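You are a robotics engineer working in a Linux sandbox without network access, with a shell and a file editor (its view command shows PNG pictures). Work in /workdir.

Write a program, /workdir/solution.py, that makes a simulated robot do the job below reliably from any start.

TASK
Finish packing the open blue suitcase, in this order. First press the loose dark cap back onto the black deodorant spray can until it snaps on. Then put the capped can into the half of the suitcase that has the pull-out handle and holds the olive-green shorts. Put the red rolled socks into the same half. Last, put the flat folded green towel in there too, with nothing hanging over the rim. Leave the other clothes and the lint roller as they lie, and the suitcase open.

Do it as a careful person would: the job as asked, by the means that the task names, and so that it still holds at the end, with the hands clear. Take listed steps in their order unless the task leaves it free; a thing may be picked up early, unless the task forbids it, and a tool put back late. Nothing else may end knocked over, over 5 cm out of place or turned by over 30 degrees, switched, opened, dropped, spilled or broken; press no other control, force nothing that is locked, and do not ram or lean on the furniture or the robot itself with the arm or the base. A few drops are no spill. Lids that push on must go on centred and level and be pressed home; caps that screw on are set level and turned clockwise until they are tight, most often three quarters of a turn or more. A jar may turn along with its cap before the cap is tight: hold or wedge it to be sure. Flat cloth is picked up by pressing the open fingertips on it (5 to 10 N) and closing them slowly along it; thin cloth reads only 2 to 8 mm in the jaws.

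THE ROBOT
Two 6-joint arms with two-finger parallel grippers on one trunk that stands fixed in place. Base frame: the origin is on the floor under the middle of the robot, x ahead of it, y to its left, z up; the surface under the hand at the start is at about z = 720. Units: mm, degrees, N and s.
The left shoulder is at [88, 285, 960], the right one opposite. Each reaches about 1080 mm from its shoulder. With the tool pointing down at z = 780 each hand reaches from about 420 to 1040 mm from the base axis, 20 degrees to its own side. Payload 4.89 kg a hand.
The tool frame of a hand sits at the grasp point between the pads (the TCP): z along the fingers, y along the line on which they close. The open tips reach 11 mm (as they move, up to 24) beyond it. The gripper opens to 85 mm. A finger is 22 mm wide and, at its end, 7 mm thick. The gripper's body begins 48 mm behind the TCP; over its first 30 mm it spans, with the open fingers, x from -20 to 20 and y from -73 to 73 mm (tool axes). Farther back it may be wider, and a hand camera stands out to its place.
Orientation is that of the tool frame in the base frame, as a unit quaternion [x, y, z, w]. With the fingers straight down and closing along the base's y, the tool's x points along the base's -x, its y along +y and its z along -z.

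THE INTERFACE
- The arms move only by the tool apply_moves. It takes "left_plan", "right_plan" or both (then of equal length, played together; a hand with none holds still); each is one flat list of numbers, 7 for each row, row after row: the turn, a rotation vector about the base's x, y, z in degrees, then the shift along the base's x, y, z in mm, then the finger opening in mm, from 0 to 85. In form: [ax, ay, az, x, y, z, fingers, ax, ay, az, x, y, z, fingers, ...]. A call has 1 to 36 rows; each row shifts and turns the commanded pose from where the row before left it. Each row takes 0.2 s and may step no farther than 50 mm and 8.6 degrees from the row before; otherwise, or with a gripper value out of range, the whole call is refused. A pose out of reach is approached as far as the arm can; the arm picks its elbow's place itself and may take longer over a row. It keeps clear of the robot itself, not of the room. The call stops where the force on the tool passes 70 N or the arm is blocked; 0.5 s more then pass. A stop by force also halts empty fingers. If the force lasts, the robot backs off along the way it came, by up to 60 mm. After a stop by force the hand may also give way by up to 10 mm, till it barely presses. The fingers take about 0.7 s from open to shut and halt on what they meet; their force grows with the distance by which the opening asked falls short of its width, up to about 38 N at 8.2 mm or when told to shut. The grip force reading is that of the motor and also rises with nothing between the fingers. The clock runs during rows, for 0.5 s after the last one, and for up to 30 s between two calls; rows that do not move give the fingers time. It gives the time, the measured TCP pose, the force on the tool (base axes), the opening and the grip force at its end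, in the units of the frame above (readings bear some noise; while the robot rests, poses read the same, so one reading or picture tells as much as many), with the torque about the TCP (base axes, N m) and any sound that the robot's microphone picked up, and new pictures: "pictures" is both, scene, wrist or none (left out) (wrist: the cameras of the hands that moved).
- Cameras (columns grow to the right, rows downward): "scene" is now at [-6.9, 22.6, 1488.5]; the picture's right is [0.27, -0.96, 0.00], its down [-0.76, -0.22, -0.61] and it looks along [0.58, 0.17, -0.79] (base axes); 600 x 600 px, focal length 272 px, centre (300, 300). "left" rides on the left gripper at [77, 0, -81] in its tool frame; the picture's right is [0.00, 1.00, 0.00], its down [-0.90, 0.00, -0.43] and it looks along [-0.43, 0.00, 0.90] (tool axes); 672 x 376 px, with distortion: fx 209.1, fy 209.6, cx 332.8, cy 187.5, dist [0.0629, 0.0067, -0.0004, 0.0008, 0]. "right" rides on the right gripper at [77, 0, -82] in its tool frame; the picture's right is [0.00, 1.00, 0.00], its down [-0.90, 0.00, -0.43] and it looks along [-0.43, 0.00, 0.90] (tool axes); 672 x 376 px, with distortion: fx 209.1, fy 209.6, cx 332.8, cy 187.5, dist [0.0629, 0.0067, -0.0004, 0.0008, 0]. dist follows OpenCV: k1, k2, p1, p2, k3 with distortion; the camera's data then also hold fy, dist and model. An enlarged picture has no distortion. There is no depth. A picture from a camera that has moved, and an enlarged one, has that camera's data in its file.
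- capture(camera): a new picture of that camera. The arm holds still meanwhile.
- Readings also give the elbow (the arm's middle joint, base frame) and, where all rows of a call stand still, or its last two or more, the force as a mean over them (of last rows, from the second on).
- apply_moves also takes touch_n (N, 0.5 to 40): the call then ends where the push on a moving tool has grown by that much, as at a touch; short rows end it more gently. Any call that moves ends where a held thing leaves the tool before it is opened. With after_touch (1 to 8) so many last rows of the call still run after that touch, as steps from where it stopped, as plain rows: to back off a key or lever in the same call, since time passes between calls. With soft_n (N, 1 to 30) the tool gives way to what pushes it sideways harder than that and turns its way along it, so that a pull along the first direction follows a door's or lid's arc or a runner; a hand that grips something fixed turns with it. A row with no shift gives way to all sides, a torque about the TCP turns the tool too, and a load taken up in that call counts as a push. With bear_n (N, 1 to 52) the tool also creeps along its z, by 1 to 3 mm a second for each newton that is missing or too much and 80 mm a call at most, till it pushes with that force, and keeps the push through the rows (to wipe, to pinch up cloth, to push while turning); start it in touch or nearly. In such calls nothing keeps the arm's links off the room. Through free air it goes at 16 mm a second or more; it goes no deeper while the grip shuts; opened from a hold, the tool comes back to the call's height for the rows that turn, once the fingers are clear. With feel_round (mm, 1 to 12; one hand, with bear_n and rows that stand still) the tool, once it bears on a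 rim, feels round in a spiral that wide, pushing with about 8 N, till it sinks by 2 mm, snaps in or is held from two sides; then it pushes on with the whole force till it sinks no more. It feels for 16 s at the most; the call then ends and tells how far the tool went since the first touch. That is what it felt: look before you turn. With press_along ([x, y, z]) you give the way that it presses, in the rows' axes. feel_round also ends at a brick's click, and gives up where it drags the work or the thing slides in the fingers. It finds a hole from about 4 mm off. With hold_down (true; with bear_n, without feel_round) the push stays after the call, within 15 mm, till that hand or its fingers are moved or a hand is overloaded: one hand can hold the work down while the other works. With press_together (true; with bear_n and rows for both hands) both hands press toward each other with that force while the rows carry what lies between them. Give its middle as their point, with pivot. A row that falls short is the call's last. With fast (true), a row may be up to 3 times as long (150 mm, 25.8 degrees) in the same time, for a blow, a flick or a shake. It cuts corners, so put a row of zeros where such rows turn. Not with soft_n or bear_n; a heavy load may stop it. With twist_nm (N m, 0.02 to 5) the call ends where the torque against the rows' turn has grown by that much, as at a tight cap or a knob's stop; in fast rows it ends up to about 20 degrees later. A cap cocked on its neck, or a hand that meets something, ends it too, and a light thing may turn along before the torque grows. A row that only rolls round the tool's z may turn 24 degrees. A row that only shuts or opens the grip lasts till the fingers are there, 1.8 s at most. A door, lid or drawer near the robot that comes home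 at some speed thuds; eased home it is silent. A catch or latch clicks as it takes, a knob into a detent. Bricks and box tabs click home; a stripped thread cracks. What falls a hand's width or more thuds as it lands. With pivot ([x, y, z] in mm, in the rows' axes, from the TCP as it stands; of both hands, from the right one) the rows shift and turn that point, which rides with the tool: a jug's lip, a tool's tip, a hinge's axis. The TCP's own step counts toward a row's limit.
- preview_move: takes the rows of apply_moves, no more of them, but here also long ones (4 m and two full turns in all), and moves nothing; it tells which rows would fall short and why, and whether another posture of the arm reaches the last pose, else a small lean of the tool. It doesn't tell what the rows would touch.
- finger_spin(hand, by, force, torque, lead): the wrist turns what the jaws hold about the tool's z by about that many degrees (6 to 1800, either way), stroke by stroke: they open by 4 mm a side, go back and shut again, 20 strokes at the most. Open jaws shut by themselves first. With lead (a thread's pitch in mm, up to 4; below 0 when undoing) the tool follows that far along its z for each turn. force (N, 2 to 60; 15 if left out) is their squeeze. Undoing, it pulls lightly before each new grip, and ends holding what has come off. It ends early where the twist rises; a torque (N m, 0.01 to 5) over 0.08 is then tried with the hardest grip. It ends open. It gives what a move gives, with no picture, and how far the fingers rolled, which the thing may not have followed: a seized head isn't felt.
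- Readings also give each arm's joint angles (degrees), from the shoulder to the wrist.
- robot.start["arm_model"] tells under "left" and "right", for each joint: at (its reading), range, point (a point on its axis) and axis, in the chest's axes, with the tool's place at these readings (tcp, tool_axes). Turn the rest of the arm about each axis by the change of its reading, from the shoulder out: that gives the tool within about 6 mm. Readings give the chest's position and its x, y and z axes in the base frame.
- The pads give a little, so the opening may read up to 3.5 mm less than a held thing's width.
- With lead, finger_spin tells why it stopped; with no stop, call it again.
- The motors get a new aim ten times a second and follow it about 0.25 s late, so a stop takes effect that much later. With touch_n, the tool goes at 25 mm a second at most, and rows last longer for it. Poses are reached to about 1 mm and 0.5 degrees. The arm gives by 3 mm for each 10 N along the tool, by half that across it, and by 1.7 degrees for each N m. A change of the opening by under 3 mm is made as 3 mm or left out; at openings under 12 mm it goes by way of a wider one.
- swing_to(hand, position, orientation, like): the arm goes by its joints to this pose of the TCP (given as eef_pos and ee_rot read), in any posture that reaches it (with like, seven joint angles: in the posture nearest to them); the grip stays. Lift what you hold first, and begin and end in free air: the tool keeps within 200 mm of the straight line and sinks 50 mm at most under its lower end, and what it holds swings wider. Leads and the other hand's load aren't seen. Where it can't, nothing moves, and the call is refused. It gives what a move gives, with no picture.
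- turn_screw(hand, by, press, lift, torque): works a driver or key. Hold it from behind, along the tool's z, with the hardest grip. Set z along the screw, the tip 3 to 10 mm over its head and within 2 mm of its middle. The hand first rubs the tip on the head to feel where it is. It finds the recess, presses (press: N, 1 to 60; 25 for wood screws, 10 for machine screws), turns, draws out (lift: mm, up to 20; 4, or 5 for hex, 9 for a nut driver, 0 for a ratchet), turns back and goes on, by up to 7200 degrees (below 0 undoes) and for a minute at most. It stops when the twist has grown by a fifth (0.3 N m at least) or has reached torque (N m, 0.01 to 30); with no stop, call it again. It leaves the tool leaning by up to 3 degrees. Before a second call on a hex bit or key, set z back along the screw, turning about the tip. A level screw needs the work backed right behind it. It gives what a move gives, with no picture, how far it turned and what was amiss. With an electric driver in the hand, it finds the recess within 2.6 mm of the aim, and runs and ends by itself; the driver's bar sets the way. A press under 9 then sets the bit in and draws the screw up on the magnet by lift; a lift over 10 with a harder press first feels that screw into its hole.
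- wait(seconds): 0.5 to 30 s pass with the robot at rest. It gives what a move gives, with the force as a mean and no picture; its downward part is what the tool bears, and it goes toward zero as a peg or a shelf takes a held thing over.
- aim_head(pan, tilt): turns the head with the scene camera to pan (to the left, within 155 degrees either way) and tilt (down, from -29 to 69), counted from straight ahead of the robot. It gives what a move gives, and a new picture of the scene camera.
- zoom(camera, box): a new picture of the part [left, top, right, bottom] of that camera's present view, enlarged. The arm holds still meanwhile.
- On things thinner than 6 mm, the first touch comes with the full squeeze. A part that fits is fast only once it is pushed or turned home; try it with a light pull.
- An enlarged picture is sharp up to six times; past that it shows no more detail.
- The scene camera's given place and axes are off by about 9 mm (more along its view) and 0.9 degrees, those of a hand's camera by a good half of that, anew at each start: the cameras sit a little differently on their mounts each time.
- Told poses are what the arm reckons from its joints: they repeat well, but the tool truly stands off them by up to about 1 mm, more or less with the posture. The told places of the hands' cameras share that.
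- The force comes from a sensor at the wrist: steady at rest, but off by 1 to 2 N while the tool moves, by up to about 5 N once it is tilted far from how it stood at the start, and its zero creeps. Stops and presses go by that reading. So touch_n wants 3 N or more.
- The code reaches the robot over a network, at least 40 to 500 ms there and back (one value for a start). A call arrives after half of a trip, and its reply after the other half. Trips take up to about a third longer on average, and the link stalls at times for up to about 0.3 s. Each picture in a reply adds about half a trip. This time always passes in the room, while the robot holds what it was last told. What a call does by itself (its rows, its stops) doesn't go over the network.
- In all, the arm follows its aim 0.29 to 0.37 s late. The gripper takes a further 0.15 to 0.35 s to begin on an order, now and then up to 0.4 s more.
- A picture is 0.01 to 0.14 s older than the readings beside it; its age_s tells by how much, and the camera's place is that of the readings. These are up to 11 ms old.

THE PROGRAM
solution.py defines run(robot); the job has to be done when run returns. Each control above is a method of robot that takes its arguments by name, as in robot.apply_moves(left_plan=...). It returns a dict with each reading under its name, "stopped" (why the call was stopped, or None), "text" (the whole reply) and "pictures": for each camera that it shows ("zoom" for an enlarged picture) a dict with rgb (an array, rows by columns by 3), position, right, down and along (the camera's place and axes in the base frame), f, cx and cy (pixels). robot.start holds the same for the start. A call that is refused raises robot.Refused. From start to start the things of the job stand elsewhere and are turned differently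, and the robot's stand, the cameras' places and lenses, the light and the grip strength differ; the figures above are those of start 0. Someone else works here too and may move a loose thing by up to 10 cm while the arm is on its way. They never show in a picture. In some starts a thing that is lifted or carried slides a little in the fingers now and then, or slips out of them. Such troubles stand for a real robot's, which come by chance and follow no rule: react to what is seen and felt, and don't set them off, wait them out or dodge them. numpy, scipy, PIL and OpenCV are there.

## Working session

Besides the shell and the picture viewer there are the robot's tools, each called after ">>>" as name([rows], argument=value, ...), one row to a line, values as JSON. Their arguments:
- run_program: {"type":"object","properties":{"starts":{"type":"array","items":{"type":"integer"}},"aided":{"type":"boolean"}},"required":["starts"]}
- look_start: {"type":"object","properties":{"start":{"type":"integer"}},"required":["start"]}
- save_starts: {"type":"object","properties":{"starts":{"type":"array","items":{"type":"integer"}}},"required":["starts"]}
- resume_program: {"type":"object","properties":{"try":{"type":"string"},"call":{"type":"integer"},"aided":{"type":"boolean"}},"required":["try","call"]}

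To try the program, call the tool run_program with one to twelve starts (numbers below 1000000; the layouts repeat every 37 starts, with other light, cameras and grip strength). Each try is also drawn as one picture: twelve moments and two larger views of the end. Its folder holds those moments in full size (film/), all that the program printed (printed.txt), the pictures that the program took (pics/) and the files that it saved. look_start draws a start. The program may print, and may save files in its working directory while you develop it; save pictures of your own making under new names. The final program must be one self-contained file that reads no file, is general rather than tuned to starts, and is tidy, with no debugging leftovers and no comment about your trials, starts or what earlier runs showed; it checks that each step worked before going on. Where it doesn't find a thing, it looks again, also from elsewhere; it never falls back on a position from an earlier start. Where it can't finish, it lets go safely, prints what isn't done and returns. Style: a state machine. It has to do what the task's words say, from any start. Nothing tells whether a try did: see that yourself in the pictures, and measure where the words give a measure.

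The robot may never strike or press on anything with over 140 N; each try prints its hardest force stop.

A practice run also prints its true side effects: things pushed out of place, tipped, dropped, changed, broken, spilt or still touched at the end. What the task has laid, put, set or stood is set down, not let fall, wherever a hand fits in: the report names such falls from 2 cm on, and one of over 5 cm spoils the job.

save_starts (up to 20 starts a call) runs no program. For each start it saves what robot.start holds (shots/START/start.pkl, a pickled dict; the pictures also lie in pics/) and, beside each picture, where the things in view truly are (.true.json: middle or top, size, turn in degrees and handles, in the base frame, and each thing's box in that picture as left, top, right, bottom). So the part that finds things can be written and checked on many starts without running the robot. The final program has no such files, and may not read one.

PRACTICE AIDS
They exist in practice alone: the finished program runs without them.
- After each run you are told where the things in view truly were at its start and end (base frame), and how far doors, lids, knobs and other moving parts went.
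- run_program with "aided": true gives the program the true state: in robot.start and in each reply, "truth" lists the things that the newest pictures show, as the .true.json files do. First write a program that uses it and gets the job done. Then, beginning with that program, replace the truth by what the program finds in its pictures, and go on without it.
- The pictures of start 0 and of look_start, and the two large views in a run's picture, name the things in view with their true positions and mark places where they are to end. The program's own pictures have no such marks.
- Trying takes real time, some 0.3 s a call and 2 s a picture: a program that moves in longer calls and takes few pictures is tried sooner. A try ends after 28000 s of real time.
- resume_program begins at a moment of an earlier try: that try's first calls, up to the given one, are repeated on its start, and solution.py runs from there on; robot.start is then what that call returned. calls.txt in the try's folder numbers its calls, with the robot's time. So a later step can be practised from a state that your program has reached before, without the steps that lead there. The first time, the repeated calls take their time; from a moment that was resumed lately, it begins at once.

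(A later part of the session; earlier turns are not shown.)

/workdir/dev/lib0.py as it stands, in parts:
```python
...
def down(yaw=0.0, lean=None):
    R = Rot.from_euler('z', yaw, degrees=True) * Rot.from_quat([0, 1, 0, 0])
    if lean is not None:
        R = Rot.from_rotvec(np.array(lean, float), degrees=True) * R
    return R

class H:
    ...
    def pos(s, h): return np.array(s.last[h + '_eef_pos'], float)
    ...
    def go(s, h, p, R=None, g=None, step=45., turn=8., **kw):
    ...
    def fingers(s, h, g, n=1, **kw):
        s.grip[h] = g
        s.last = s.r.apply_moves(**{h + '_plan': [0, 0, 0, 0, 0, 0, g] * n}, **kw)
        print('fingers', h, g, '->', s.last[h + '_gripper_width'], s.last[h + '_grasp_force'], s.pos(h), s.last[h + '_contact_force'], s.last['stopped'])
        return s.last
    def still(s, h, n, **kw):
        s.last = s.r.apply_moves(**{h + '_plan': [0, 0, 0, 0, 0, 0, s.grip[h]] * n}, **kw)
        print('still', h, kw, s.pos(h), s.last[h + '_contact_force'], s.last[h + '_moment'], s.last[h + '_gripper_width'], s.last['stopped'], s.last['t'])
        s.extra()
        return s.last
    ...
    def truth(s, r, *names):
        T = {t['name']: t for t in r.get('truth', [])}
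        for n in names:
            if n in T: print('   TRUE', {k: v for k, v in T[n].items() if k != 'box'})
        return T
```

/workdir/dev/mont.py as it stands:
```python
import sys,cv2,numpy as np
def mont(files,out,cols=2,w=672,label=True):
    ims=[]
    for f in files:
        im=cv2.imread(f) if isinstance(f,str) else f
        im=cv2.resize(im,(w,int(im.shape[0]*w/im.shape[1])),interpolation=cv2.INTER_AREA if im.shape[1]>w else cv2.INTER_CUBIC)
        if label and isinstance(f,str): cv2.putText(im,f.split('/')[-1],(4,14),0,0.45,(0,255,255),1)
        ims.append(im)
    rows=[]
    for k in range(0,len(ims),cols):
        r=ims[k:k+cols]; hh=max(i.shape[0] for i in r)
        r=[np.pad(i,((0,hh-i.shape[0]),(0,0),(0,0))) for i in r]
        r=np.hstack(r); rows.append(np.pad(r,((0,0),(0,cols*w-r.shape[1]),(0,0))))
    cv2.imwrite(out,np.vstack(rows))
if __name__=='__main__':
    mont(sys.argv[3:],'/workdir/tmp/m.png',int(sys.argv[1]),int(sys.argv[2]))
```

View /workdir/tmp/m.png

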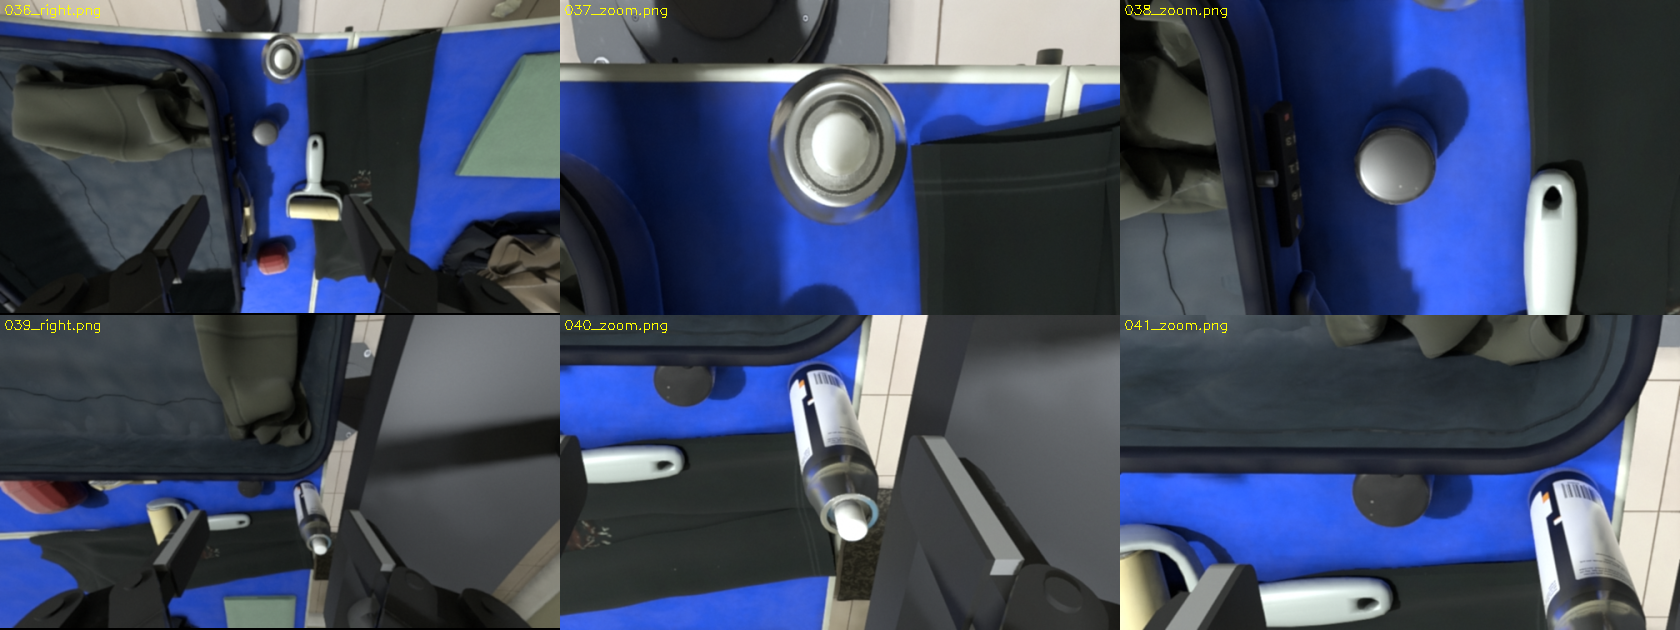

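```bash
cd /workdir/runs/004_start0/pics; python3 ../../../dev/mont.py 3 560 002_right.png 003_right.png 005_right.png 007_right.png 008_right.png 015_right.png 010_zoom.png 012_zoom.png 019_zoom.png
```

```text
(no output)
```

View /workdir/tmp/m.png

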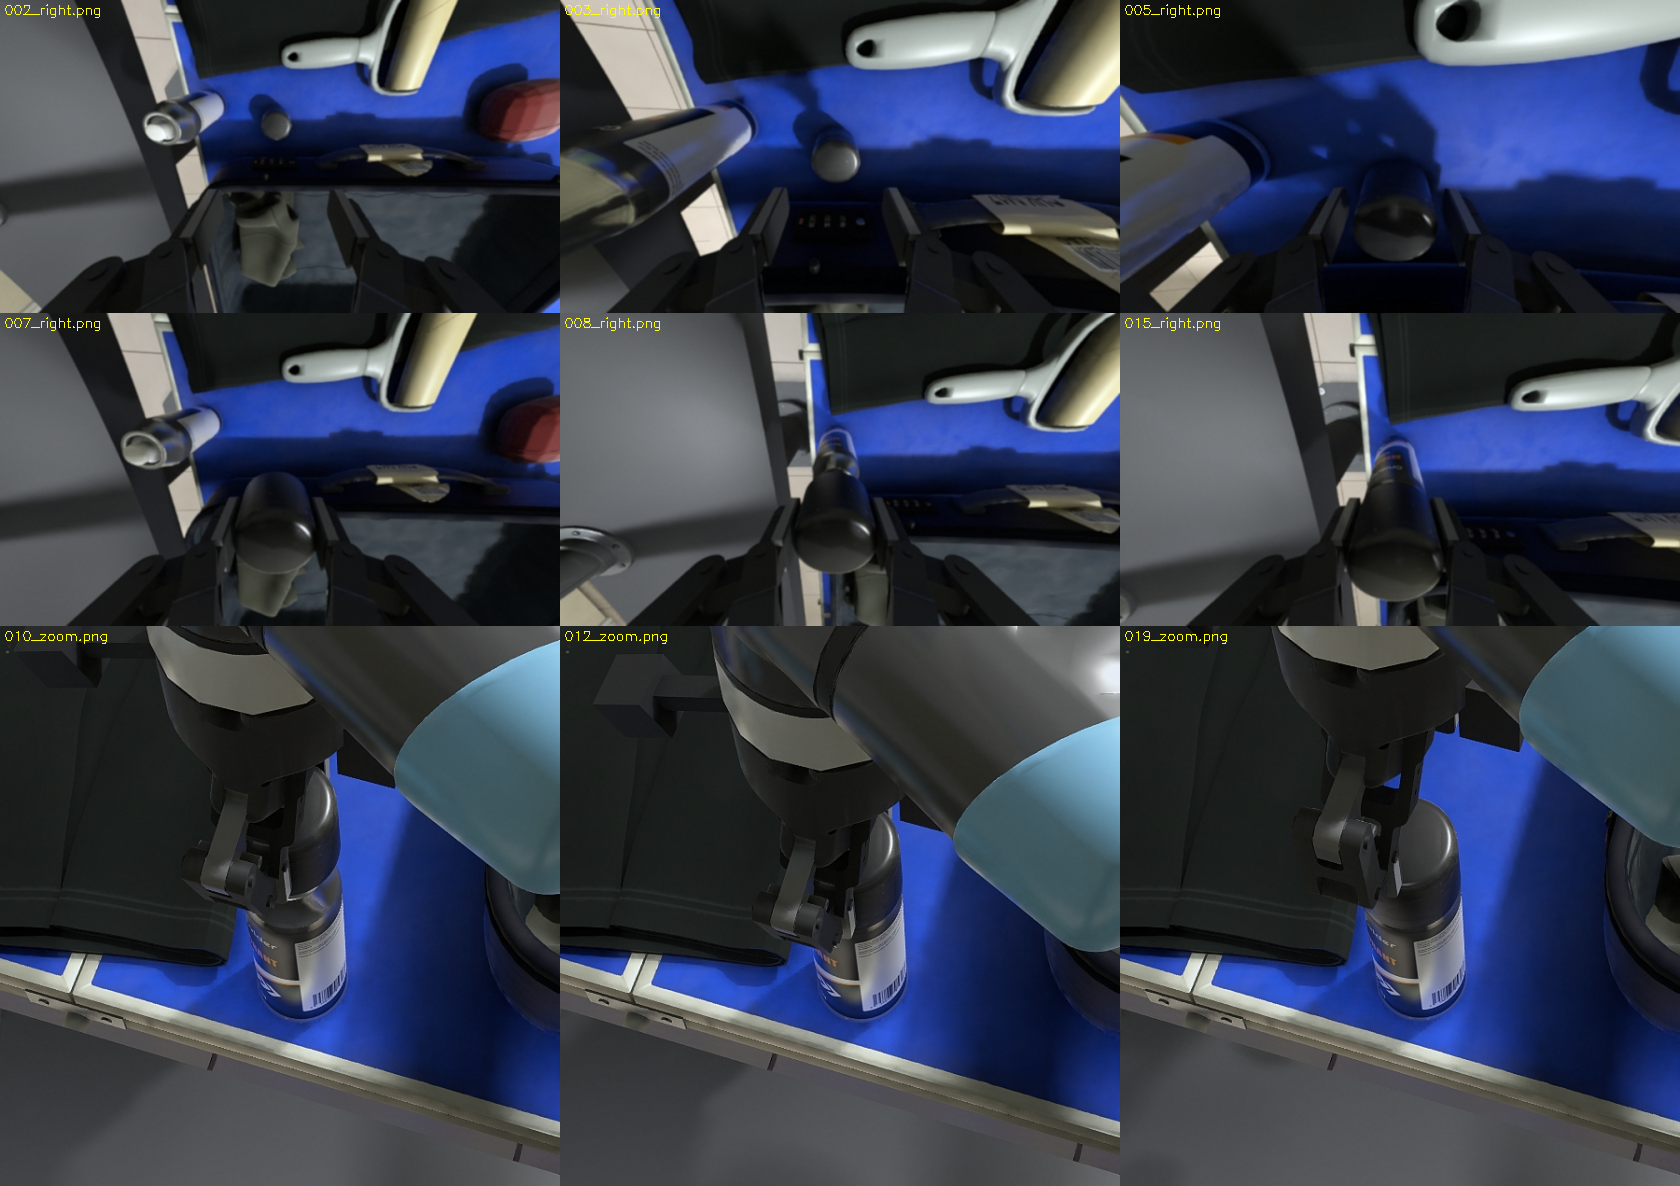

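```bash
cd /workdir; cat runs/004_start0/calls.txt; cat > dev/e3.py <<'E'
def run(robot):
    h = H(robot)
    h.grip['right'] = 44
    can = np.array([242., 136., 797.])
    for off in ([3, 0], [0, 4], [-6, 0], [0, -7]):
        print('=== off', off)
        r = h.go('right', [can[0] + off[0], can[1] + off[1], 900], step=25)
        r = h.go('right', [can[0] + off[0], can[1] + off[1], 860], step=2, touch_n=3, pictures='wrist'); h.truth(r, 'lid', 'deodorant can')
        r = h.still('right', 10, bear_n=8, pictures='wrist'); T = h.truth(r, 'lid', 'deodorant can')
        p = h.pos('right')
        r = h.go('right', [p[0], p[1], 915], step=20, pictures='wrist'); T = h.truth(r, 'lid', 'deodorant can')
        r = robot.wait(seconds=1); h.last = r; print('after wait', h.pos('right'))
        if 'deodorant can' in T: can = np.array(T['deodorant can']['centre'])
E
cat dev/lib0.py dev/e3.py > solution.py
```

```text
1 1.7 s apply_moves
2 4.8 s apply_moves
3 6.1 s apply_moves
4 9.9 s apply_moves
5 11.9 s apply_moves
6 14.1 s apply_moves
7 15.9 s apply_moves
8 16.9 s apply_moves
9 16.9 s zoom
10 20.1 s apply_moves
11 20.3 s zoom
12 22.6 s apply_moves
13 24.9 s apply_moves
14 27.3 s apply_moves
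15 29.6 s apply_moves
16 31.1 s apply_moves
17 31.2 s zoom
```

>>> resume_program(try="004_start0", call=8, aided=true)

```text
start 0: the program ran to its end; ended at 54 s after 20 calls; force stops 0; side effects: deodorant/cap is still touched; picture: runs/005_start0/film.png
truly, at the start (base frame, mm): deodorant can middle [242.0, 136.0, 797.0], turned -142.0 degrees; suitcase middle [511.0, -134.0, 780.0], turned -90.0 degrees; clean rolled socks middle [700.0, 120.0, 748.0]; folded towel middle [352.0, 650.0, 725.0], its own corners [[457.0, 801.0, 723.0], [449.0, 799.0, 729.0], [450.0, 501.0, 728.0], [453.0, 503.0, 723.0]], 53% lying open; baggage label middle [528.0, 67.0, 816.0], its own corners [[497.0, 66.0, 794.0], [568.0, 69.0, 798.0], [537.0, 67.0, 829.0], [514.0, 67.0, 835.0]], 24% lying open; suitcase pull handle middle [407.0, -148.0, 734.0], slid to 0.0 (shut 0.0, open 400.0); olive shorts middle [331.0, -106.0, 770.0], its own corners (two of the hem, then the upper outer ends) [[258.0, 11.0, 792.0], [258.0, -207.0, 756.0], [416.0, -184.0, 747.0], [373.0, 26.0, 747.0]], the middle of its top edge [374.0, -105.0, 747.0], 27% lying open; back left castor middle [802.0, 11.0, 754.0], turned to 2.2 degrees (shut 0.0, open 360.0); back left wheel middle [822.0, 1.0, 754.0], turned to -0.0 degrees (shut 0.0, open 360.0); lid middle [350.0, 110.0, 741.0], turned -90.0 degrees; dirt-bike t-shirt middle [539.0, 327.0, 726.0], its own corners (two of the hem, then the upper outer ends) [[229.0, 272.0, 731.0], [228.0, 269.0, 727.0], [728.0, 295.0, 725.0], [708.0, 422.0, 732.0]], the middle of its top edge [808.0, 373.0, 722.0], 51% lying open; grey lint roller roll middle [532.0, 213.0, 748.0], turned to -0.7 degrees (shut 0.0, open 360.0)
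truly, at the end (base frame, mm): deodorant can middle [246.0, 139.0, 797.0], turned -143.0 degrees; suitcase middle [511.0, -134.0, 780.0], turned -90.0 degrees; clean rolled socks middle [700.0, 120.0, 748.0]; folded towel middle [352.0, 650.0, 725.0], its own corners [[457.0, 801.0, 723.0], [449.0, 799.0, 729.0], [450.0, 501.0, 728.0], [453.0, 503.0, 723.0]], 53% lying open; lid middle [246.0, 130.0, 903.0], turned -90.0 degrees; first lock dial middle [328.0, 52.0, 782.0], turned to 144.0 degrees (shut 0.0, open 324.0); second lock dial middle [343.0, 52.0, 782.0], turned to 72.0 degrees (shut 0.0, open 324.0); third lock dial middle [357.0, 52.0, 782.0], turned to 252.0 degrees (shut 0.0, open 324.0); lint roller middle [455.0, 208.0, 745.0], turned -86.0 degrees; olive shorts middle [331.0, -106.0, 770.0], its own corners (two of the hem, then the upper outer ends) [[258.0, 11.0, 792.0], [258.0, -207.0, 756.0], [416.0, -184.0, 747.0], [373.0, 26.0, 747.0]], the middle of its top edge [374.0, -105.0, 747.0], 27% lying open; baggage label middle [528.0, 67.0, 816.0], its own corners [[497.0, 66.0, 794.0], [568.0, 69.0, 798.0], [537.0, 67.0, 829.0], [514.0, 67.0, 835.0]], 24% lying open; dirt-bike t-shirt middle [539.0, 327.0, 726.0], its own corners (two of the hem, then the upper outer ends) [[229.0, 272.0, 731.0], [228.0, 269.0, 727.0], [728.0, 295.0, 725.0], [708.0, 422.0, 732.0]], the middle of its top edge [808.0, 373.0, 722.0], 51% lying open; pull handle release button middle [225.0, -148.0, 734.0], slid to -0.0 (shut 0.0, open 4.0); grey lint roller roll middle [532.0, 213.0, 748.0], turned to -0.7 degrees (shut 0.0, open 360.0); suitcase pull handle middle [407.0, -148.0, 734.0], slid to 0.0 (shut 0.0, open 400.0); flower-print t-shirt middle [716.0, 660.0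, 739.0], its own corners (two of the hem, then the upper outer ends) [[741.0, 697.0, 727.0], [588.0, 736.0, 761.0], [625.0, 617.0, 742.0], [873.0, 687.0, 732.0]], the middle of its top edge [860.0, 597.0, 722.0], 22% lying open
truly, parts that move: suitcase pull handle slides from 0 (shut) to 400 (open) mm: 0 at the start, 0 to 0 on the way, 0 at the end; back left castor turns from 0 (shut) to 360 (open) degrees: 2.2 at the start, 2.2 to 2.2 on the way, 2.2 at the end; back left wheel turns from 0 (shut) to 360 (open) degrees: -0 at the start, -0 to -0 on the way, -0 at the end; grey lint roller roll turns from 0 (shut) to 360 (open) degrees: -0.7 at the start, -0.7 to -0.7 on the way, -0.7 at the end; pull handle release button slides from 0 (shut) to 4 (open) mm: -0 at the start, -0 to -0 on the way, -0 at the end; first lock dial turns from 0 (shut) to 324 (open) degrees: 144 at the start, 144 to 144 on the way, 144 at the end; second lock dial turns from 0 (shut) to 324 (open) degrees: 72 at the start, 72 to 72 on the way, 72 at the end; third lock dial turns from 0 (shut) to 324 (open) degrees: 252 at the start, 252 to 252 on the way, 252 at the end
': 8, 'pictures': 'wrist'} [240.3 139.7 889.9] [-1.0, 1.1, 7.0] [-0.01, -0.14, 0.02] 47.9 None 42.8
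   TRUE {'name': 'lid', 'centre': [240.0, 139.0, 880.0], 'size': [48.0, 48.0, 43.0], 'yaw': -90.0, 'tilt': 1, 'foot_top_z': [858.0, 902.0]}
   TRUE {'name': 'deodorant can', 'centre': [246.0, 139.0, 797.0], 'size': [48.0, 48.0, 154.0], 'yaw': -143.0, 'tilt': 0, 'foot_top_z': [720.0, 874.0]}
go right [240.3 139.7 915. ] -> [240.1 139.2 912.4] rot err 0.34 J [58.9, 19.0, 0.0, 102.9, 122.1, 89.9, 149.1] F [-0.6, 0.2, -0.7] w 47.9 t 44.0
   TRUE {'name': 'lid', 'centre': [240.0, 139.0, 903.0], 'size': [48.0, 48.0, 43.0], 'yaw': -90.0, 'tilt': 1, 'foot_top_z': [881.0, 924.0]}
   TRUE {'name': 'deodorant can', 'centre': [246.0, 139.0, 797.0], 'size': [48.0, 48.0, 154.0], 'yaw': -143.0, 'tilt': 0, 'foot_top_z': [720.0, 874.0]}
after wait [240.1 139.2 912.1]
=== off [0, -7]
go right [246. 132. 900.] -> [245.6 131.8 900.3] rot err 0.11 J [58.0, 19.3, 0.0, 104.6, 124.1, 89.8, 148.3] F [-0.4, 0.9, 0.1] w 47.9 t 46.5
STOP stopped in row 8 (right hand): the force on the tool changed by as much as was asked; the commanded pose now lies on the row's line, as far along as the tool got
go right [246. 132. 860.] -> [245.5 132.1 890.2] rot err 0.0 J [58.1, 20.1, 0.0, 105.2, 125.5, 89.9, 148.3] F [-0.6, 0.2, 0.9] w 47.9 t 48.6
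   TRUE {'name': 'lid', 'centre': [245.0, 132.0, 881.0], 'size': [48.0, 48.0, 43.0], 'yaw': -90.0, 'tilt': 1, 'foot_top_z': [859.0, 902.0]}
   TRUE {'name': 'deodorant can', 'centre': [246.0, 139.0, 797.0], 'size': [48.0, 48.0, 154.0], 'yaw': -143.0, 'tilt': 0, 'foot_top_z': [720.0, 874.0]}
still right {'bear_n': 8, 'pictures': 'wrist'} [246.  132.5 886.1] [0.2, -0.2, 4.8] [0.01, 0.01, 0.01] 47.9 None 51.3
   TRUE {'name': 'lid', 'centre': [246.0, 130.0, 877.0], 'size': [48.0, 48.0, 43.0], 'yaw': -90.0, 'tilt': 14, 'foot_top_z': [850.0, 903.0]}
   TRUE {'name': 'deodorant can', 'centre': [246.0, 141.0, 798.0], 'size': [48.0, 48.0, 154.0], 'yaw': -143.0, 'tilt': 1, 'foot_top_z': [720.0, 875.0]}
go right [246.  132.5 915. ] -> [245.8 132.2 912.7] rot err 0.23 J [58.0, 18.4, 0.0, 103.7, 122.3, 89.9, 148.3] F [-0.1, 0.6, -0.6] w 47.9 t 52.4
   TRUE {'name': 'lid', 'centre': [246.0, 130.0, 903.0], 'size': [48.0, 48.0, 43.0], 'yaw': -90.0, 'tilt': 14, 'foot_top_z': [877.0, 930.0]}
   TRUE {'name': 'deodorant can', 'centre': [246.0, 139.0, 797.0], 'size': [48.0, 48.0, 154.0], 'yaw': -143.0, 'tilt': 0, 'foot_top_z': [720.0, 874.0]}
after wait [245.9 132.3 912.6]
```

```bash
cd /workdir; cat runs/005_start0/printed.txt | cut -c1-190 | sed "s/'size': \[[^]]*\], //" | head -40
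```

```text
=== off [3, 0]
go right [245. 136. 900.] -> [245.1 135.9 900.1] rot err 0.11 J [58.3, 19.8, 0.0, 104.0, 123.9, 89.8, 148.5] F [-1.0, 0.2, 0.4] w 47.9 t 17.7
STOP stopped in row 15 (right hand): the force on the tool changed by as much as was asked; the commanded pose now lies on the row's line, as far along as the tool got
go right [245. 136. 860.] -> [245.4 136.2 875.5] rot err 0.11 J [58.3, 21.8, 0.0, 105.4, 127.4, 89.9, 148.5] F [-1.0, -0.1, 0.7] w 47.9 t 21.4
   TRUE {'name': 'lid', 'centre': [245.0, 136.0, 865.0], 'yaw': -90.0, 'tilt': 0, 'foot_top_z': [844.0, 887.0]}
   TRUE {'name': 'deodorant can', 'centre': [246.0, 136.0, 797.0], 'yaw': -143.0, 'tilt': 0, 'foot_top_z': [720.0, 874.0]}
still right {'bear_n': 8, 'pictures': 'wrist'} [245.4 136.3 875.3] [-0.3, 0.9, 9.2] [0.04, -0.13, 0.02] 47.9 None 24.1
   TRUE {'name': 'lid', 'centre': [245.0, 136.0, 865.0], 'yaw': -90.0, 'tilt': 0, 'foot_top_z': [844.0, 887.0]}
   TRUE {'name': 'deodorant can', 'centre': [246.0, 136.0, 797.0], 'yaw': -143.0, 'tilt': 0, 'foot_top_z': [720.0, 874.0]}
go right [245.4 136.3 915. ] -> [245.2 135.8 912.1] rot err 0.23 J [58.3, 18.9, 0.0, 103.2, 122.2, 89.9, 148.5] F [0.1, 0.7, 0.0] w 47.9 t 25.3
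   TRUE {'name': 'lid', 'centre': [245.0, 136.0, 902.0], 'yaw': -90.0, 'tilt': 0, 'foot_top_z': [881.0, 924.0]}
   TRUE {'name': 'deodorant can', 'centre': [246.0, 136.0, 797.0], 'yaw': -143.0, 'tilt': 0, 'foot_top_z': [720.0, 874.0]}
after wait [245.1 135.7 911.8]
=== off [0, 4]
go right [246. 140. 900.] -> [246.3 139.3 899.2] rot err 0.0 J [58.4, 20.3, 0.0, 103.4, 123.8, 89.9, 148.6] F [-0.4, 0.5, -0.1] w 47.9 t 27.8
STOP stopped in row 15 (right hand): the force on the tool changed by as much as was asked; the commanded pose now lies on the row's line, as far along as the tool got
go right [246. 140. 860.] -> [246.2 140.1 875.5] rot err 0.0 J [58.4, 22.3, 0.0, 104.7, 127.2, 89.9, 148.7] F [-0.6, -0.3, 0.7] w 47.9 t 31.3
   TRUE {'name': 'lid', 'centre': [246.0, 140.0, 865.0], 'yaw': -90.0, 'tilt': 0, 'foot_top_z': [844.0, 887.0]}
   TRUE {'name': 'deodorant can', 'centre': [246.0, 139.0, 797.0], 'yaw': -143.0, 'tilt': 0, 'foot_top_z': [720.0, 874.0]}
still right {'bear_n': 8, 'pictures': 'wrist'} [246.  140.3 875.4] [-0.5, -1.9, 7.4] [0.04, -0.04, 0.01] 47.9 None 34.0
   TRUE {'name': 'lid', 'centre': [246.0, 140.0, 865.0], 'yaw': -90.0, 'tilt': 0, 'foot_top_z': [844.0, 887.0]}
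   TRUE {'name': 'deodorant can', 'centre': [246.0, 139.0, 797.0], 'yaw': -143.0, 'tilt': 0, 'foot_top_z': [720.0, 874.0]}
go right [246.  140.3 915. ] -> [245.9 139.7 912. ] rot err 0.26 J [58.4, 19.4, 0.0, 102.5, 122.0, 89.9, 148.7] F [0.5, -0.1, -0.6] w 47.9 t 35.2
   TRUE {'name': 'lid', 'centre': [246.0, 140.0, 902.0], 'yaw': -90.0, 'tilt': 0, 'foot_top_z': [880.0, 923.0]}
   TRUE {'name': 'deodorant can', 'centre': [246.0, 139.0, 797.0], 'yaw': -143.0, 'tilt': 0, 'foot_top_z': [720.0, 874.0]}
after wait [246.  139.8 911.8]
=== off [-6, 0]
go right [240. 139. 900.] -> [239.6 139.1 900. ] rot err 0.0 J [58.9, 20.0, 0.0, 103.8, 123.9, 89.9, 149.2] F [-0.3, 0.2, 0.0] w 47.9 t 37.7
STOP stopped in row 8 (right hand): the force on the tool changed by as much as was asked; the commanded pose now lies on the row's line, as far along as the tool got
go right [240. 139. 860.] -> [240.2 139.8 890.3] rot err 0.0 J [58.9, 20.8, 0.0, 104.3, 125.2, 89.9, 149.1] F [-0.4, 0.1, 0.0] w 47.9 t 40.1
   TRUE {'name': 'lid', 'centre': [240.0, 140.0, 881.0], 'yaw': -90.0, 'tilt': 0, 'foot_top_z': [859.0, 902.0]}
   TRUE {'name': 'deodorant can', 'centre': [246.0, 139.0, 797.0], 'yaw': -143.0, 'tilt': 0, 'foot_top_z': [720.0, 874.0]}
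still right {'bear_n': 8, 'pictures': 'wrist'} [240.3 139.7 889.9] [-1.0, 1.1, 7.0] [-0.01, -0.14, 0.02] 47.9 None 42.8
   TRUE {'name': 'lid', 'centre': [240.0, 139.0, 880.0], 'yaw': -90.0, 'tilt': 1, 'foot_top_z': [858.0, 902.0]}
   TRUE {'name': 'deodorant can', 'centre': [246.0, 139.0, 797.0], 'yaw': -143.0, 'tilt': 0, 'foot_top_z': [720.0, 874.0]}
go right [240.3 139.7 915. ] -> [240.1 139.2 912.4] rot err 0.34 J [58.9, 19.0, 0.0, 102.9, 122.1, 89.9, 149.1] F [-0.6, 0.2, -0.7] w 47.9 t 44.0
   TRUE {'name': 'lid', 'centre': [240.0, 139.0, 903.0], 'yaw': -90.0, 'tilt': 1, 'foot_top_z': [881.0, 924.0]}
   TRUE {'name': 'deodorant can', 'centre': [246.0, 139.0, 797.0], 'yaw': -143.0, 'tilt': 0, 'foot_top_z': [720.0, 874.0]}
after wait [240.1 139.2 912.1]
=== off [0, -7]
```

```bash
cd /workdir; cat >> dev/lib0.py <<'E'

def aim(phi, theta):
    """tool pointing towards azimuth phi, theta from straight down; the camera is on the phi side"""
    return Rot.from_euler('z', phi - 180, degrees=True) * Rot.from_euler('y', theta, degrees=True) * Rot.from_quat([0, 1, 0, 0])
E
cat > dev/e4.py <<'E'
def run(robot):
    h = H(robot)
    can = np.array([243., 137., 805.])
    R = aim(210, 65); z = R.apply([0, 0, 1]); print(z, R.apply([1, 0, 0]))
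    h.go('right', [300, 137, 1000], g=85)
    h.go('left', [520, 620, 1000])
    pre = can - 110 * z
    h.go('right', pre + [0, 0, 120], R)
    r = h.go('right', pre, R, pictures='both')
    r = h.go('right', can, R, step=20, pictures='both'); h.truth(r, 'lid', 'deodorant can')
    r = h.fingers('right', 30, pictures='wrist'); h.truth(r, 'lid', 'deodorant can')
    r = h.go('right', can + [0, 0, 160], step=25, pictures='both'); h.truth(r, 'lid', 'deodorant can')
    R2 = aim(270, -25)
    r = h.go('right', [680, -190, 930], R2, step=25, turn=6, pictures='both'); h.truth(r, 'lid', 'deodorant can')
    r = h.go('right', [680, -190, 800], R2, step=25)
    r = h.go('right', [680, -190, 760], R2, step=4, touch_n=4, pictures='both'); h.truth(r, 'lid', 'deodorant can')
    r = h.fingers('right', 70, pictures='wrist'); h.truth(r, 'lid', 'deodorant can')
    r = h.go('right', h.pos('right') + [0, 0, 200], pictures='both'); h.truth(r, 'lid', 'deodorant can')
    h.go('right', [450, -520, 1050], down(0))
    s = np.array([700, 120, 748.])
    r = h.go('left', s + [0, 0, 170], down(-75), g=85, pictures='both'); h.truth(r, 'clean rolled socks')
    r = h.go('left', s + [0, 0, 60], pictures='wrist')
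    r = h.go('left', s, step=10, touch_n=6, pictures='wrist'); h.truth(r, 'clean rolled socks')
    r = h.fingers('left', 45, pictures='wrist'); h.truth(r, 'clean rolled socks')
    r = h.fingers('left', 35, pictures='wrist'); h.truth(r, 'clean rolled socks')
    r = h.go('left', s + [0, 0, 150], step=25, pictures='wrist'); h.truth(r, 'clean rolled socks')
    r = h.go('left', [700, -30, 898], down(-90), step=25)
    r = h.go('left', [700, -30, 810], step=25)
    r = h.go('left', [700, -30, 765], step=4, touch_n=3, pictures='both'); h.truth(r, 'clean rolled socks')
    r = h.fingers('left', 70)
    r = h.go('left', [700, -30, 950], pictures='both'); h.truth(r, 'clean rolled socks', 'deodorant can')
    r = h.go('left', [420, 650, 950], down(0), g=85, pictures='both'); h.truth(r, 'folded towel')
    robot.zoom(camera='left', box=[150, 0, 520, 200])
E
cat dev/lib0.py dev/e4.py > solution.py
```

```text
(no output)
```

>>> resume_program(try="004_start0", call=16, aided=true)

```text
start 0: the program ran to its end; ended at 88 s after 26 calls; force stops 0; side effects: none; picture: runs/006_start0/film.png
truly, at the start (base frame, mm): deodorant can middle [242.0, 136.0, 797.0], turned -142.0 degrees; suitcase middle [511.0, -134.0, 780.0], turned -90.0 degrees; clean rolled socks middle [700.0, 120.0, 748.0]; folded towel middle [352.0, 650.0, 725.0], its own corners [[457.0, 801.0, 723.0], [449.0, 799.0, 729.0], [450.0, 501.0, 728.0], [453.0, 503.0, 723.0]], 53% lying open; baggage label middle [528.0, 67.0, 816.0], its own corners [[497.0, 66.0, 794.0], [568.0, 69.0, 798.0], [537.0, 67.0, 829.0], [514.0, 67.0, 835.0]], 24% lying open; suitcase pull handle middle [407.0, -148.0, 734.0], slid to 0.0 (shut 0.0, open 400.0); olive shorts middle [331.0,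 -106.0, 770.0], its own corners (two of the hem, then the upper outer ends) [[258.0, 11.0, 792.0], [258.0, -207.0, 756.0], [416.0, -184.0, 747.0], [373.0, 26.0, 747.0]], the middle of its top edge [374.0, -105.0, 747.0], 27% lying open; back left castor middle [802.0, 11.0, 754.0], turned to 2.2 degrees (shut 0.0, open 360.0); back left wheel middle [822.0, 1.0, 754.0], turned to -0.0 degrees (shut 0.0, open 360.0); lid middle [350.0, 110.0, 741.0], turned -90.0 degrees; dirt-bike t-shirt middle [539.0, 327.0, 726.0], its own corners (two of the hem, then the upper outer ends) [[229.0, 272.0, 731.0], [228.0, 269.0, 727.0], [728.0, 295.0, 725.0], [708.0, 422.0, 732.0]], the middle of its top edge [808.0, 373.0, 722.0], 51% lying open; grey lint roller roll middle [532.0, 213.0, 748.0], turned to -0.7 degrees (shut 0.0, open 360.0)
truly, at the end (base frame, mm): deodorant can middle [680.0, -182.0, 770.0], turned 0.0 degrees; suitcase middle [511.0, -134.0, 780.0], turned -90.0 degrees; clean rolled socks middle [701.0, -30.0, 774.0]; folded towel middle [352.0, 650.0, 725.0], its own corners [[457.0, 801.0, 723.0], [449.0, 799.0, 729.0], [450.0, 501.0, 728.0], [453.0, 503.0, 723.0]], 53% lying open; suitcase lid middle [512.0, -553.0, 750.0], turned to 180.0 degrees (shut 0.0, open 180.0); long end of the drawcord middle [601.0, 881.0, 738.0]; flower-print t-shirt middle [716.0, 660.0, 739.0], its own corners (two of the hem, then the upper outer ends) [[741.0, 697.0, 727.0], [588.0, 736.0, 761.0], [625.0, 617.0, 742.0], [873.0, 687.0, 732.0]], the middle of its top edge [860.0, 597.0, 722.0], 22% lying open; trousers middle [718.0, 760.0, 769.0], its own corners (two of the hem, then the upper outer ends) [[580.0, 622.0, 786.0], [757.0, 588.0, 801.0], [800.0, 796.0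, 740.0], [599.0, 892.0, 735.0]], the middle of its top edge [750.0, 834.0, 769.0], 21% lying open; charcoal shorts middle [658.0, 838.0, 719.0], its own corners (two of the hem, then the upper outer ends) [[522.0, 792.0, 755.0], [832.0, 725.0, 722.0], [853.0, 847.0, 736.0], [561.0, 910.0, 597.0]], the middle of its top edge [714.0, 877.0, 668.0], 28% lying open; dirt-bike t-shirt middle [539.0, 327.0, 726.0], its own corners (two of the hem, then the upper outer ends) [[229.0, 272.0, 731.0], [228.0, 269.0, 727.0], [728.0, 295.0, 725.0], [708.0, 422.0, 732.0]], the middle of its top edge [808.0, 373.0, 722.0], 51% lying open
truly, parts that move: suitcase pull handle slides from 0 (shut) to 400 (open) mm: 0 at the start, 0 to 0 on the way, 0 at the end; back left castor turns from 0 (shut) to 360 (open) degrees: 2.2 at the start, 2.2 to 2.3 on the way, 2.3 at the end; back left wheel turns from 0 (shut) to 360 (open) degrees: -0 at the start, -0 to -0 on the way, -0 at the end; grey lint roller roll turns from 0 (shut) to 360 (open) degrees: -0.7 at the start, -0.7 to -0.7 on the way, -0.7 at the end; first lock dial turns from 0 (shut) to 324 (open) degrees: 144 at the start, 144 to 144 on the way, 144 at the end; second lock dial turns from 0 (shut) to 324 (open) degrees: 72 at the start, 72 to 72 on the way, 72 at the end; third lock dial turns from 0 (shut) to 324 (open) degrees: 252 at the start, 252 to 252 on the way, 252 at the end; pull handle release button slides from 0 (shut) to 4 (open) mm: -0 at the start, -0 to -0 on the way, -0 at the end
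 120.0, 748.0], 'corners': [[734.0, 89.0, 748.0], [714.0, 163.0, 748.0], [669.0, 151.0, 748.0], [689.0, 77.0, 748.0]], 'top_z': 777.0}
fingers left 35 -> 54.7 36.7 [700.6 119.9 750.4] [-1.0, 0.1, 6.2] None
   TRUE {'name': 'clean rolled socks', 'centre': [701.0, 120.0, 748.0], 'corners': [[734.0, 89.0, 748.0], [714.0, 163.0, 748.0], [669.0, 151.0, 748.0], [689.0, 77.0, 748.0]], 'top_z': 777.0}
go left [700. 120. 898.] -> [699.5 120.  895.2] rot err 0.11 J [14.2, 34.6, 0.0, 81.4, 115.9, 89.9, -60.9] F [-0.1, -0.2, -0.5] w 54.7 t 74.0
   TRUE {'name': 'clean rolled socks', 'centre': [700.0, 120.0, 893.0], 'corners': [[732.0, 90.0, 892.0], [712.0, 163.0, 892.0], [668.0, 151.0, 892.0], [688.0, 78.0, 892.0]], 'top_z': 922.0}
go left [700 -30 898] -> [700.2 -29.8 897.8] rot err 0.42 J [25.1, 44.5, 0.0, 63.9, 108.6, 89.7, -65.0] F [-0.1, 0.3, -0.3] w 54.7 t 76.2
go left [700 -30 810] -> [699.7 -30.3 810.7] rot err 0.18 J [25.2, 49.5, 0.0, 68.4, 118.1, 89.8, -64.8] F [-0.3, -0.1, 0.3] w 54.7 t 77.7
STOP stopped in row 11 (left hand): the force on the tool changed by as much as was asked; the commanded pose now lies on the row's line, as far along as the tool got
go left [700 -30 765] -> [700.4 -30.  777.6] rot err 0.0 J [25.2, 51.9, 0.0, 69.2, 121.3, 89.8, -64.8] F [0.3, -0.1, 2.0] w 54.7 t 80.5
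   TRUE {'name': 'clean rolled socks', 'centre': [701.0, -30.0, 775.0], 'corners': [[724.0, -68.0, 775.0], [724.0, 8.0, 775.0], [678.0, 8.0, 774.0], [678.0, -68.0, 775.0]], 'top_z': 804.0}
fingers left 70 -> 70.7 0.1 [700.3 -30.  776.8] [0.1, -0.3, 0.1] None
go left [700 -30 950] -> [699.7 -30.  950. ] rot err 0.0 J [25.2, 42.3, 0.0, 59.8, 102.3, 89.8, -64.8] F [-0.1, -0.3, -0.2] w 70.7 t 83.4
   TRUE {'name': 'clean rolled socks', 'centre': [701.0, -30.0, 774.0], 'corners': [[724.0, -67.0, 774.0], [728.0, 4.0, 771.0], [678.0, 8.0, 774.0], [674.0, -64.0, 777.0]], 'top_z': 802.0}
   TRUE {'name': 'deodorant can', 'centre': [680.0, -182.0, 770.0], 'size': [48.0, 48.0, 154.0], 'yaw': 0.0, 'tilt': 90, 'foot_top_z': [742.0, 797.0]}
go left [420 650 950] -> [418.1 649.6 950.3] rot err 0.2 J [-51.1, -5.3, 0.0, 124.5, 119.4, 89.9, -51.0] F [-0.1, -0.6, 0.0] w 85.1 t 87.6
   TRUE {'name': 'folded towel', 'centre': [352.0, 650.0, 725.0], 'corners': [[453.0, 503.0, 723.0], [457.0, 801.0, 723.0], [246.0, 798.0, 723.0], [244.0, 498.0, 723.0]], 'top_z': 731.0, 'own_corners': [[457.0, 801.0, 723.0], [449.0, 799.0, 729.0], [450.0, 501.0, 728.0], [453.0, 503.0, 723.0]], 'lies_open': 0.53}
```

```bash
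cd /workdir; cat runs/006_start0/printed.txt | cut -c1-190 | sed "s/'size': \[[^]]*\], //" | head -42; ls runs/006_start0/pics | grep png | tr '\n' ' '
```

```text
[-0.78488557 -0.45315389 -0.42261826] [-0.36599815 -0.21130913  0.90630779]
go right [ 300  137 1000] -> [ 300.1  136.8 1000.2] rot err 0.16 J [53.9, 16.4, 0.0, 92.3, 108.7, 90.0, 144.1] F [-0.1, 0.0, -0.2] w 84.7 t 32.9
go left [ 520  620 1000] -> [519.9 619.3 999.7] rot err 0.26 J [-39.0, 2.5, 0.0, 108.9, 111.2, 89.9, -39.2] F [0.0, -0.5, 0.1] w 85.1 t 34.4
go right [329.3 186.8 971.5] -> [328.2 184.5 970.9] rot err 1.22 J [48.0, 74.3, 0.0, 2.6, 13.5, 72.9, 8.8] F [-1.1, -2.8, -1.7] w 84.7 t 38.7
go right [329.3 186.8 851.5] -> [329.3 186.6 851.6] rot err 0.31 J [48.2, 73.0, 0.0, 23.0, 32.0, 73.3, 7.9] F [-0.3, -2.9, -2.2] w 84.7 t 40.0
go right [243. 137. 805.] -> [242.9 137.2 805.2] rot err 0.44 J [50.8, 58.4, 0.0, 59.8, 54.9, 71.6, 9.3] F [-0.1, -2.0, -1.6] w 84.7 t 42.0
   TRUE {'name': 'lid', 'centre': [243.0, 137.0, 865.0], 'yaw': -90.0, 'tilt': 0, 'foot_top_z': [844.0, 887.0]}
   TRUE {'name': 'deodorant can', 'centre': [243.0, 137.0, 797.0], 'yaw': -142.0, 'tilt': 0, 'foot_top_z': [720.0, 874.0]}
fingers right 30 -> 47.1 37.5 [243.2 137.2 805.3] [0.2, -2.3, -1.7] None
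   TRUE {'name': 'lid', 'centre': [243.0, 137.0, 865.0], 'yaw': -90.0, 'tilt': 0, 'foot_top_z': [844.0, 887.0]}
   TRUE {'name': 'deodorant can', 'centre': [243.0, 137.0, 797.0], 'yaw': -142.0, 'tilt': 0, 'foot_top_z': [720.0, 874.0]}
go right [243. 137. 965.] -> [242.8 137.2 964.2] rot err 0.0 J [50.8, 49.5, 0.0, 52.1, 38.4, 71.6, 9.3] F [-0.7, -2.8, -4.2] w 47.1 t 45.9
   TRUE {'name': 'lid', 'centre': [242.0, 137.0, 1024.0], 'yaw': -90.0, 'tilt': 0, 'foot_top_z': [1003.0, 1046.0]}
   TRUE {'name': 'deodorant can', 'centre': [242.0, 137.0, 956.0], 'yaw': -142.0, 'tilt': 0, 'foot_top_z': [879.0, 1033.0]}
go right [ 680 -190  930] -> [ 680.9 -190.2  929.5] rot err 0.24 J [-0.6, 25.1, 0.0, 94.8, 119.6, 65.0, -91.0] F [0.0, -0.8, -1.1] w 47.1 t 51.1
   TRUE {'name': 'lid', 'centre': [682.0, -252.0, 927.0], 'yaw': 5.0, 'tilt': 96, 'foot_top_z': [893.0, 962.0]}
   TRUE {'name': 'deodorant can', 'centre': [681.0, -182.0, 929.0], 'yaw': -4.0, 'tilt': 89, 'foot_top_z': [901.0, 956.0]}
go right [ 680 -190  800] -> [ 679.9 -190.1  799.3] rot err 0.27 J [-0.6, 35.9, 0.0, 100.7, 136.3, 65.1, -90.4] F [0.5, -0.8, -1.8] w 47.1 t 53.1
STOP stopped in row 10 (right hand): the force on the tool changed by as much as was asked; the commanded pose now lies on the row's line, as far along as the tool got
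go right [ 680 -190  760] -> [ 680.6 -190.4  771. ] rot err 0.24 J [-0.6, 38.9, 0.0, 101.0, 139.6, 65.0, -90.5] F [0.7, -0.1, 0.4] w 47.1 t 55.6
   TRUE {'name': 'lid', 'centre': [681.0, -251.0, 770.0], 'yaw': 2.0, 'tilt': 91, 'foot_top_z': [736.0, 804.0]}
   TRUE {'name': 'deodorant can', 'centre': [681.0, -182.0, 770.0], 'yaw': -3.0, 'tilt': 90, 'foot_top_z': [743.0, 798.0]}
fingers right 70 -> 69.9 0.0 [ 680.6 -190.3  771.1] [0.2, -0.5, 1.0] None
   TRUE {'name': 'lid', 'centre': [681.0, -251.0, 770.0], 'yaw': 1.0, 'tilt': 90, 'foot_top_z': [736.0, 803.0]}
   TRUE {'name': 'deodorant can', 'centre': [680.0, -182.0, 770.0], 'yaw': 0.0, 'tilt': 90, 'foot_top_z': [742.0, 797.0]}
go right [ 680.6 -190.3  971.1] -> [ 679.5 -190.4  971.5] rot err 0.11 J [-0.6, 22.3, 0.0, 92.1, 114.2, 65.1, -90.4] F [-0.3, -0.7, -0.3] w 69.9 t 58.7
   TRUE {'name': 'lid', 'centre': [681.0, -251.0, 770.0], 'yaw': 1.0, 'tilt': 90, 'foot_top_z': [736.0, 803.0]}
   TRUE {'name': 'deodorant can', 'centre': [680.0, -182.0, 770.0], 'yaw': 0.0, 'tilt': 90, 'foot_top_z': [742.0, 797.0]}
go right [ 450 -520 1050] -> [ 450.9 -520.  1049. ] rot err 0.62 J [-34.1, -14.2, 0.0, 116.2, 102.1, 89.4, -34.3] F [0.3, 0.3, -0.3] w 69.9 t 61.9
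go left [700. 120. 918.] -> [699.4 119.6 918.2] rot err 0.26 J [14.2, 33.4, 0.0, 79.8, 113.0, 90.0, -61.0] F [-0.3, 0.0, 0.0] w 85.1 t 65.1
   TRUE {'name': 'clean rolled socks', 'centre': [700.0, 120.0, 748.0], 'corners': [[735.0, 94.0, 745.0], [717.0, 160.0, 745.0], [665.0, 146.0, 751.0], [683.0, 80.0, 751.0]], 'top_z': 775.0}
go left [700. 120. 808.] -> [700.2 120.7 808.4] rot err 0.07 J [14.1, 40.8, 0.0, 85.3, 126.0, 89.9, -61.0] F [-0.2, -0.2, 0.3] w 85.1 t 66.5
go left [700. 120. 748.] -> [700.5 120.  747.8] rot err 0.11 J [14.1, 46.0, 0.0, 86.5, 132.5, 89.9, -60.9] F [0.1, -0.2, 0.9] w 85.1 t 69.6
   TRUE {'name': 'clean rolled socks', 'centre': [700.0, 120.0, 748.0], 'corners': [[735.0, 94.0, 745.0], [717.0, 160.0, 745.0], [665.0, 146.0, 751.0], [683.0, 80.0, 751.0]], 'top_z': 775.0}
fingers left 45 -> 54.7 36.4 [700.6 119.9 750.4] [-0.9, -0.2, 5.8] None
   TRUE {'name': 'clean rolled socks', 'centre': [701.0, 120.0, 748.0], 'corners': [[734.0, 89.0, 748.0], [714.0, 163.0, 748.0], [669.0, 151.0, 748.0], [689.0, 77.0, 748.0]], 'top_z': 777.0}
fingers left 35 -> 54.7 36.7 [700.6 119.9 750.4] [-1.0, 0.1, 6.2] None
   TRUE {'name': 'clean rolled socks', 'centre': [701.0, 120.0, 748.0], 'corners': [[734.0, 89.0, 748.0], [714.0, 163.0, 748.0], [669.0, 151.0, 748.0], [689.0, 77.0, 748.0]], 'top_z': 777.0}
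go left [700. 120. 898.] -> [699.5 120.  895.2] rot err 0.11 J [14.2, 34.6, 0.0, 81.4, 115.9, 89.9, -60.9] F [-0.1, -0.2, -0.5] w 54.7 t 74.0
   TRUE {'name': 'clean rolled socks', 'centre': [700.0, 120.0, 893.0], 'corners': [[732.0, 90.0, 892.0], [712.0, 163.0, 892.0], [668.0, 151.0, 892.0], [688.0, 78.0, 892.0]], 'top_z': 922.0}
go left [700 -30 898] -> [700.2 -29.8 897.8] rot err 0.42 J [25.1, 44.5, 0.0, 63.9, 108.6, 89.7, -65.0] F [-0.1, 0.3, -0.3] w 54.7 t 76.2
go left [700 -30 810] -> [699.7 -30.3 810.7] rot err 0.18 J [25.2, 49.5, 0.0, 68.4, 118.1, 89.8, -64.8] F [-0.3, -0.1, 0.3] w 54.7 t 77.7
023_right.png 023_scene.png 028_right.png 028_scene.png 029_right.png 029_scene.png 030_right.png 031_right.png 031_scene.png 032_right.png 032_scene.png 034_right.png 034_scene.png 035_right.png 036_right.png 036_scene.png 038_left.png 038_scene.png 039_left.png 040_left.png 041_left.png 043_left.png 044_left.png 048_left.png 048_scene.png 050_left.png 050_scene.png 051_left.png 051_scene.png 052_zoom.png 
```

View /workdir/runs/006_start0/film.png

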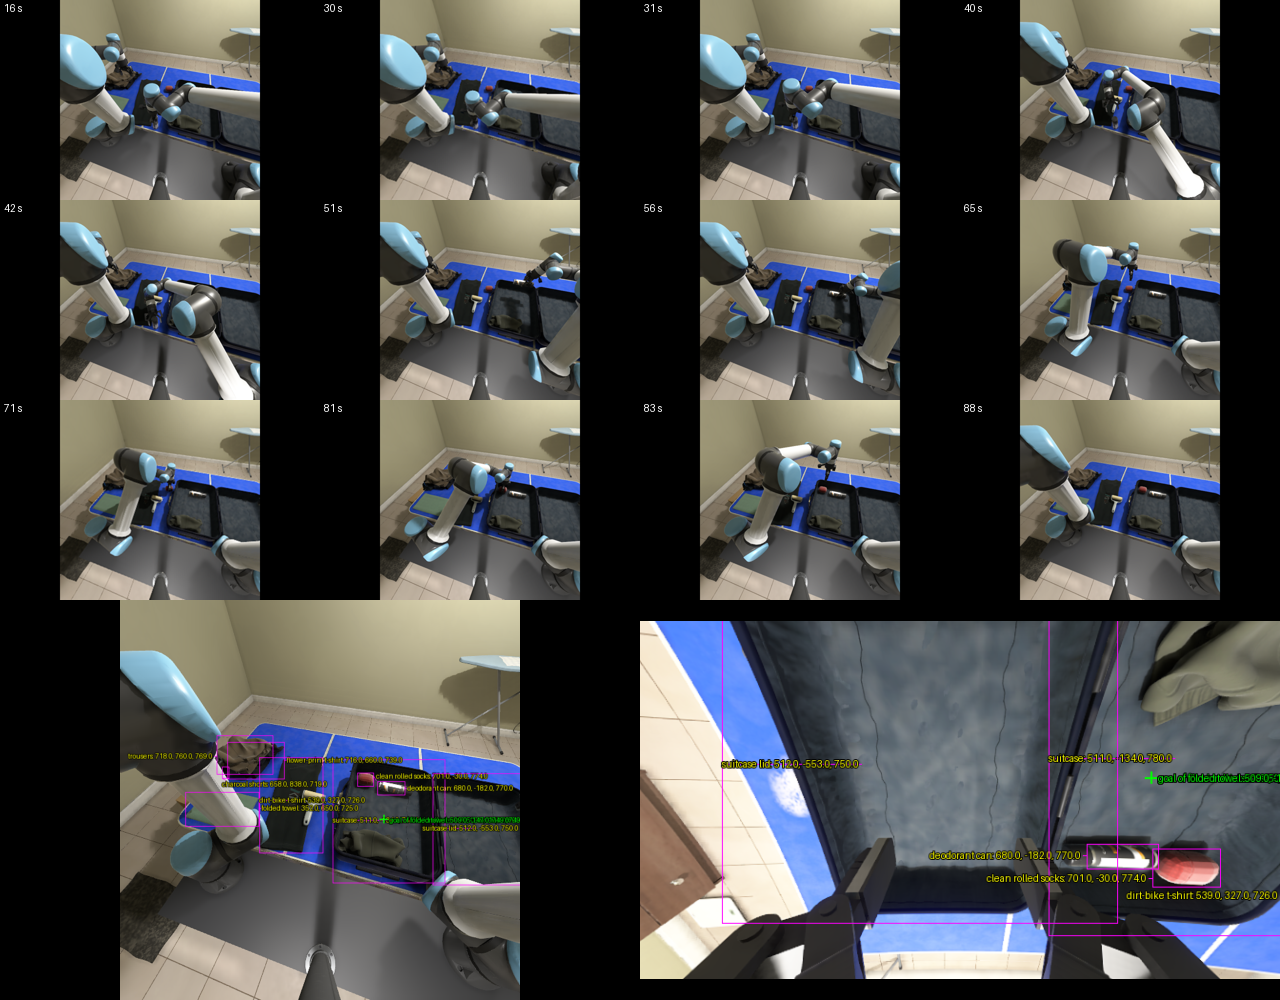

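```bash
cd /workdir; tail -4 runs/006_start0/calls.txt; cd runs/006_start0/pics; python3 ../../../dev/mont.py 3 560 028_right.png 029_right.png 031_right.png 034_right.png 036_right.png 038_left.png 050_left.png 051_left.png 052_zoom.png
```

```text
39 81.9 s apply_moves
40 83.4 s apply_moves
41 87.6 s apply_moves
42 87.8 s zoom
```

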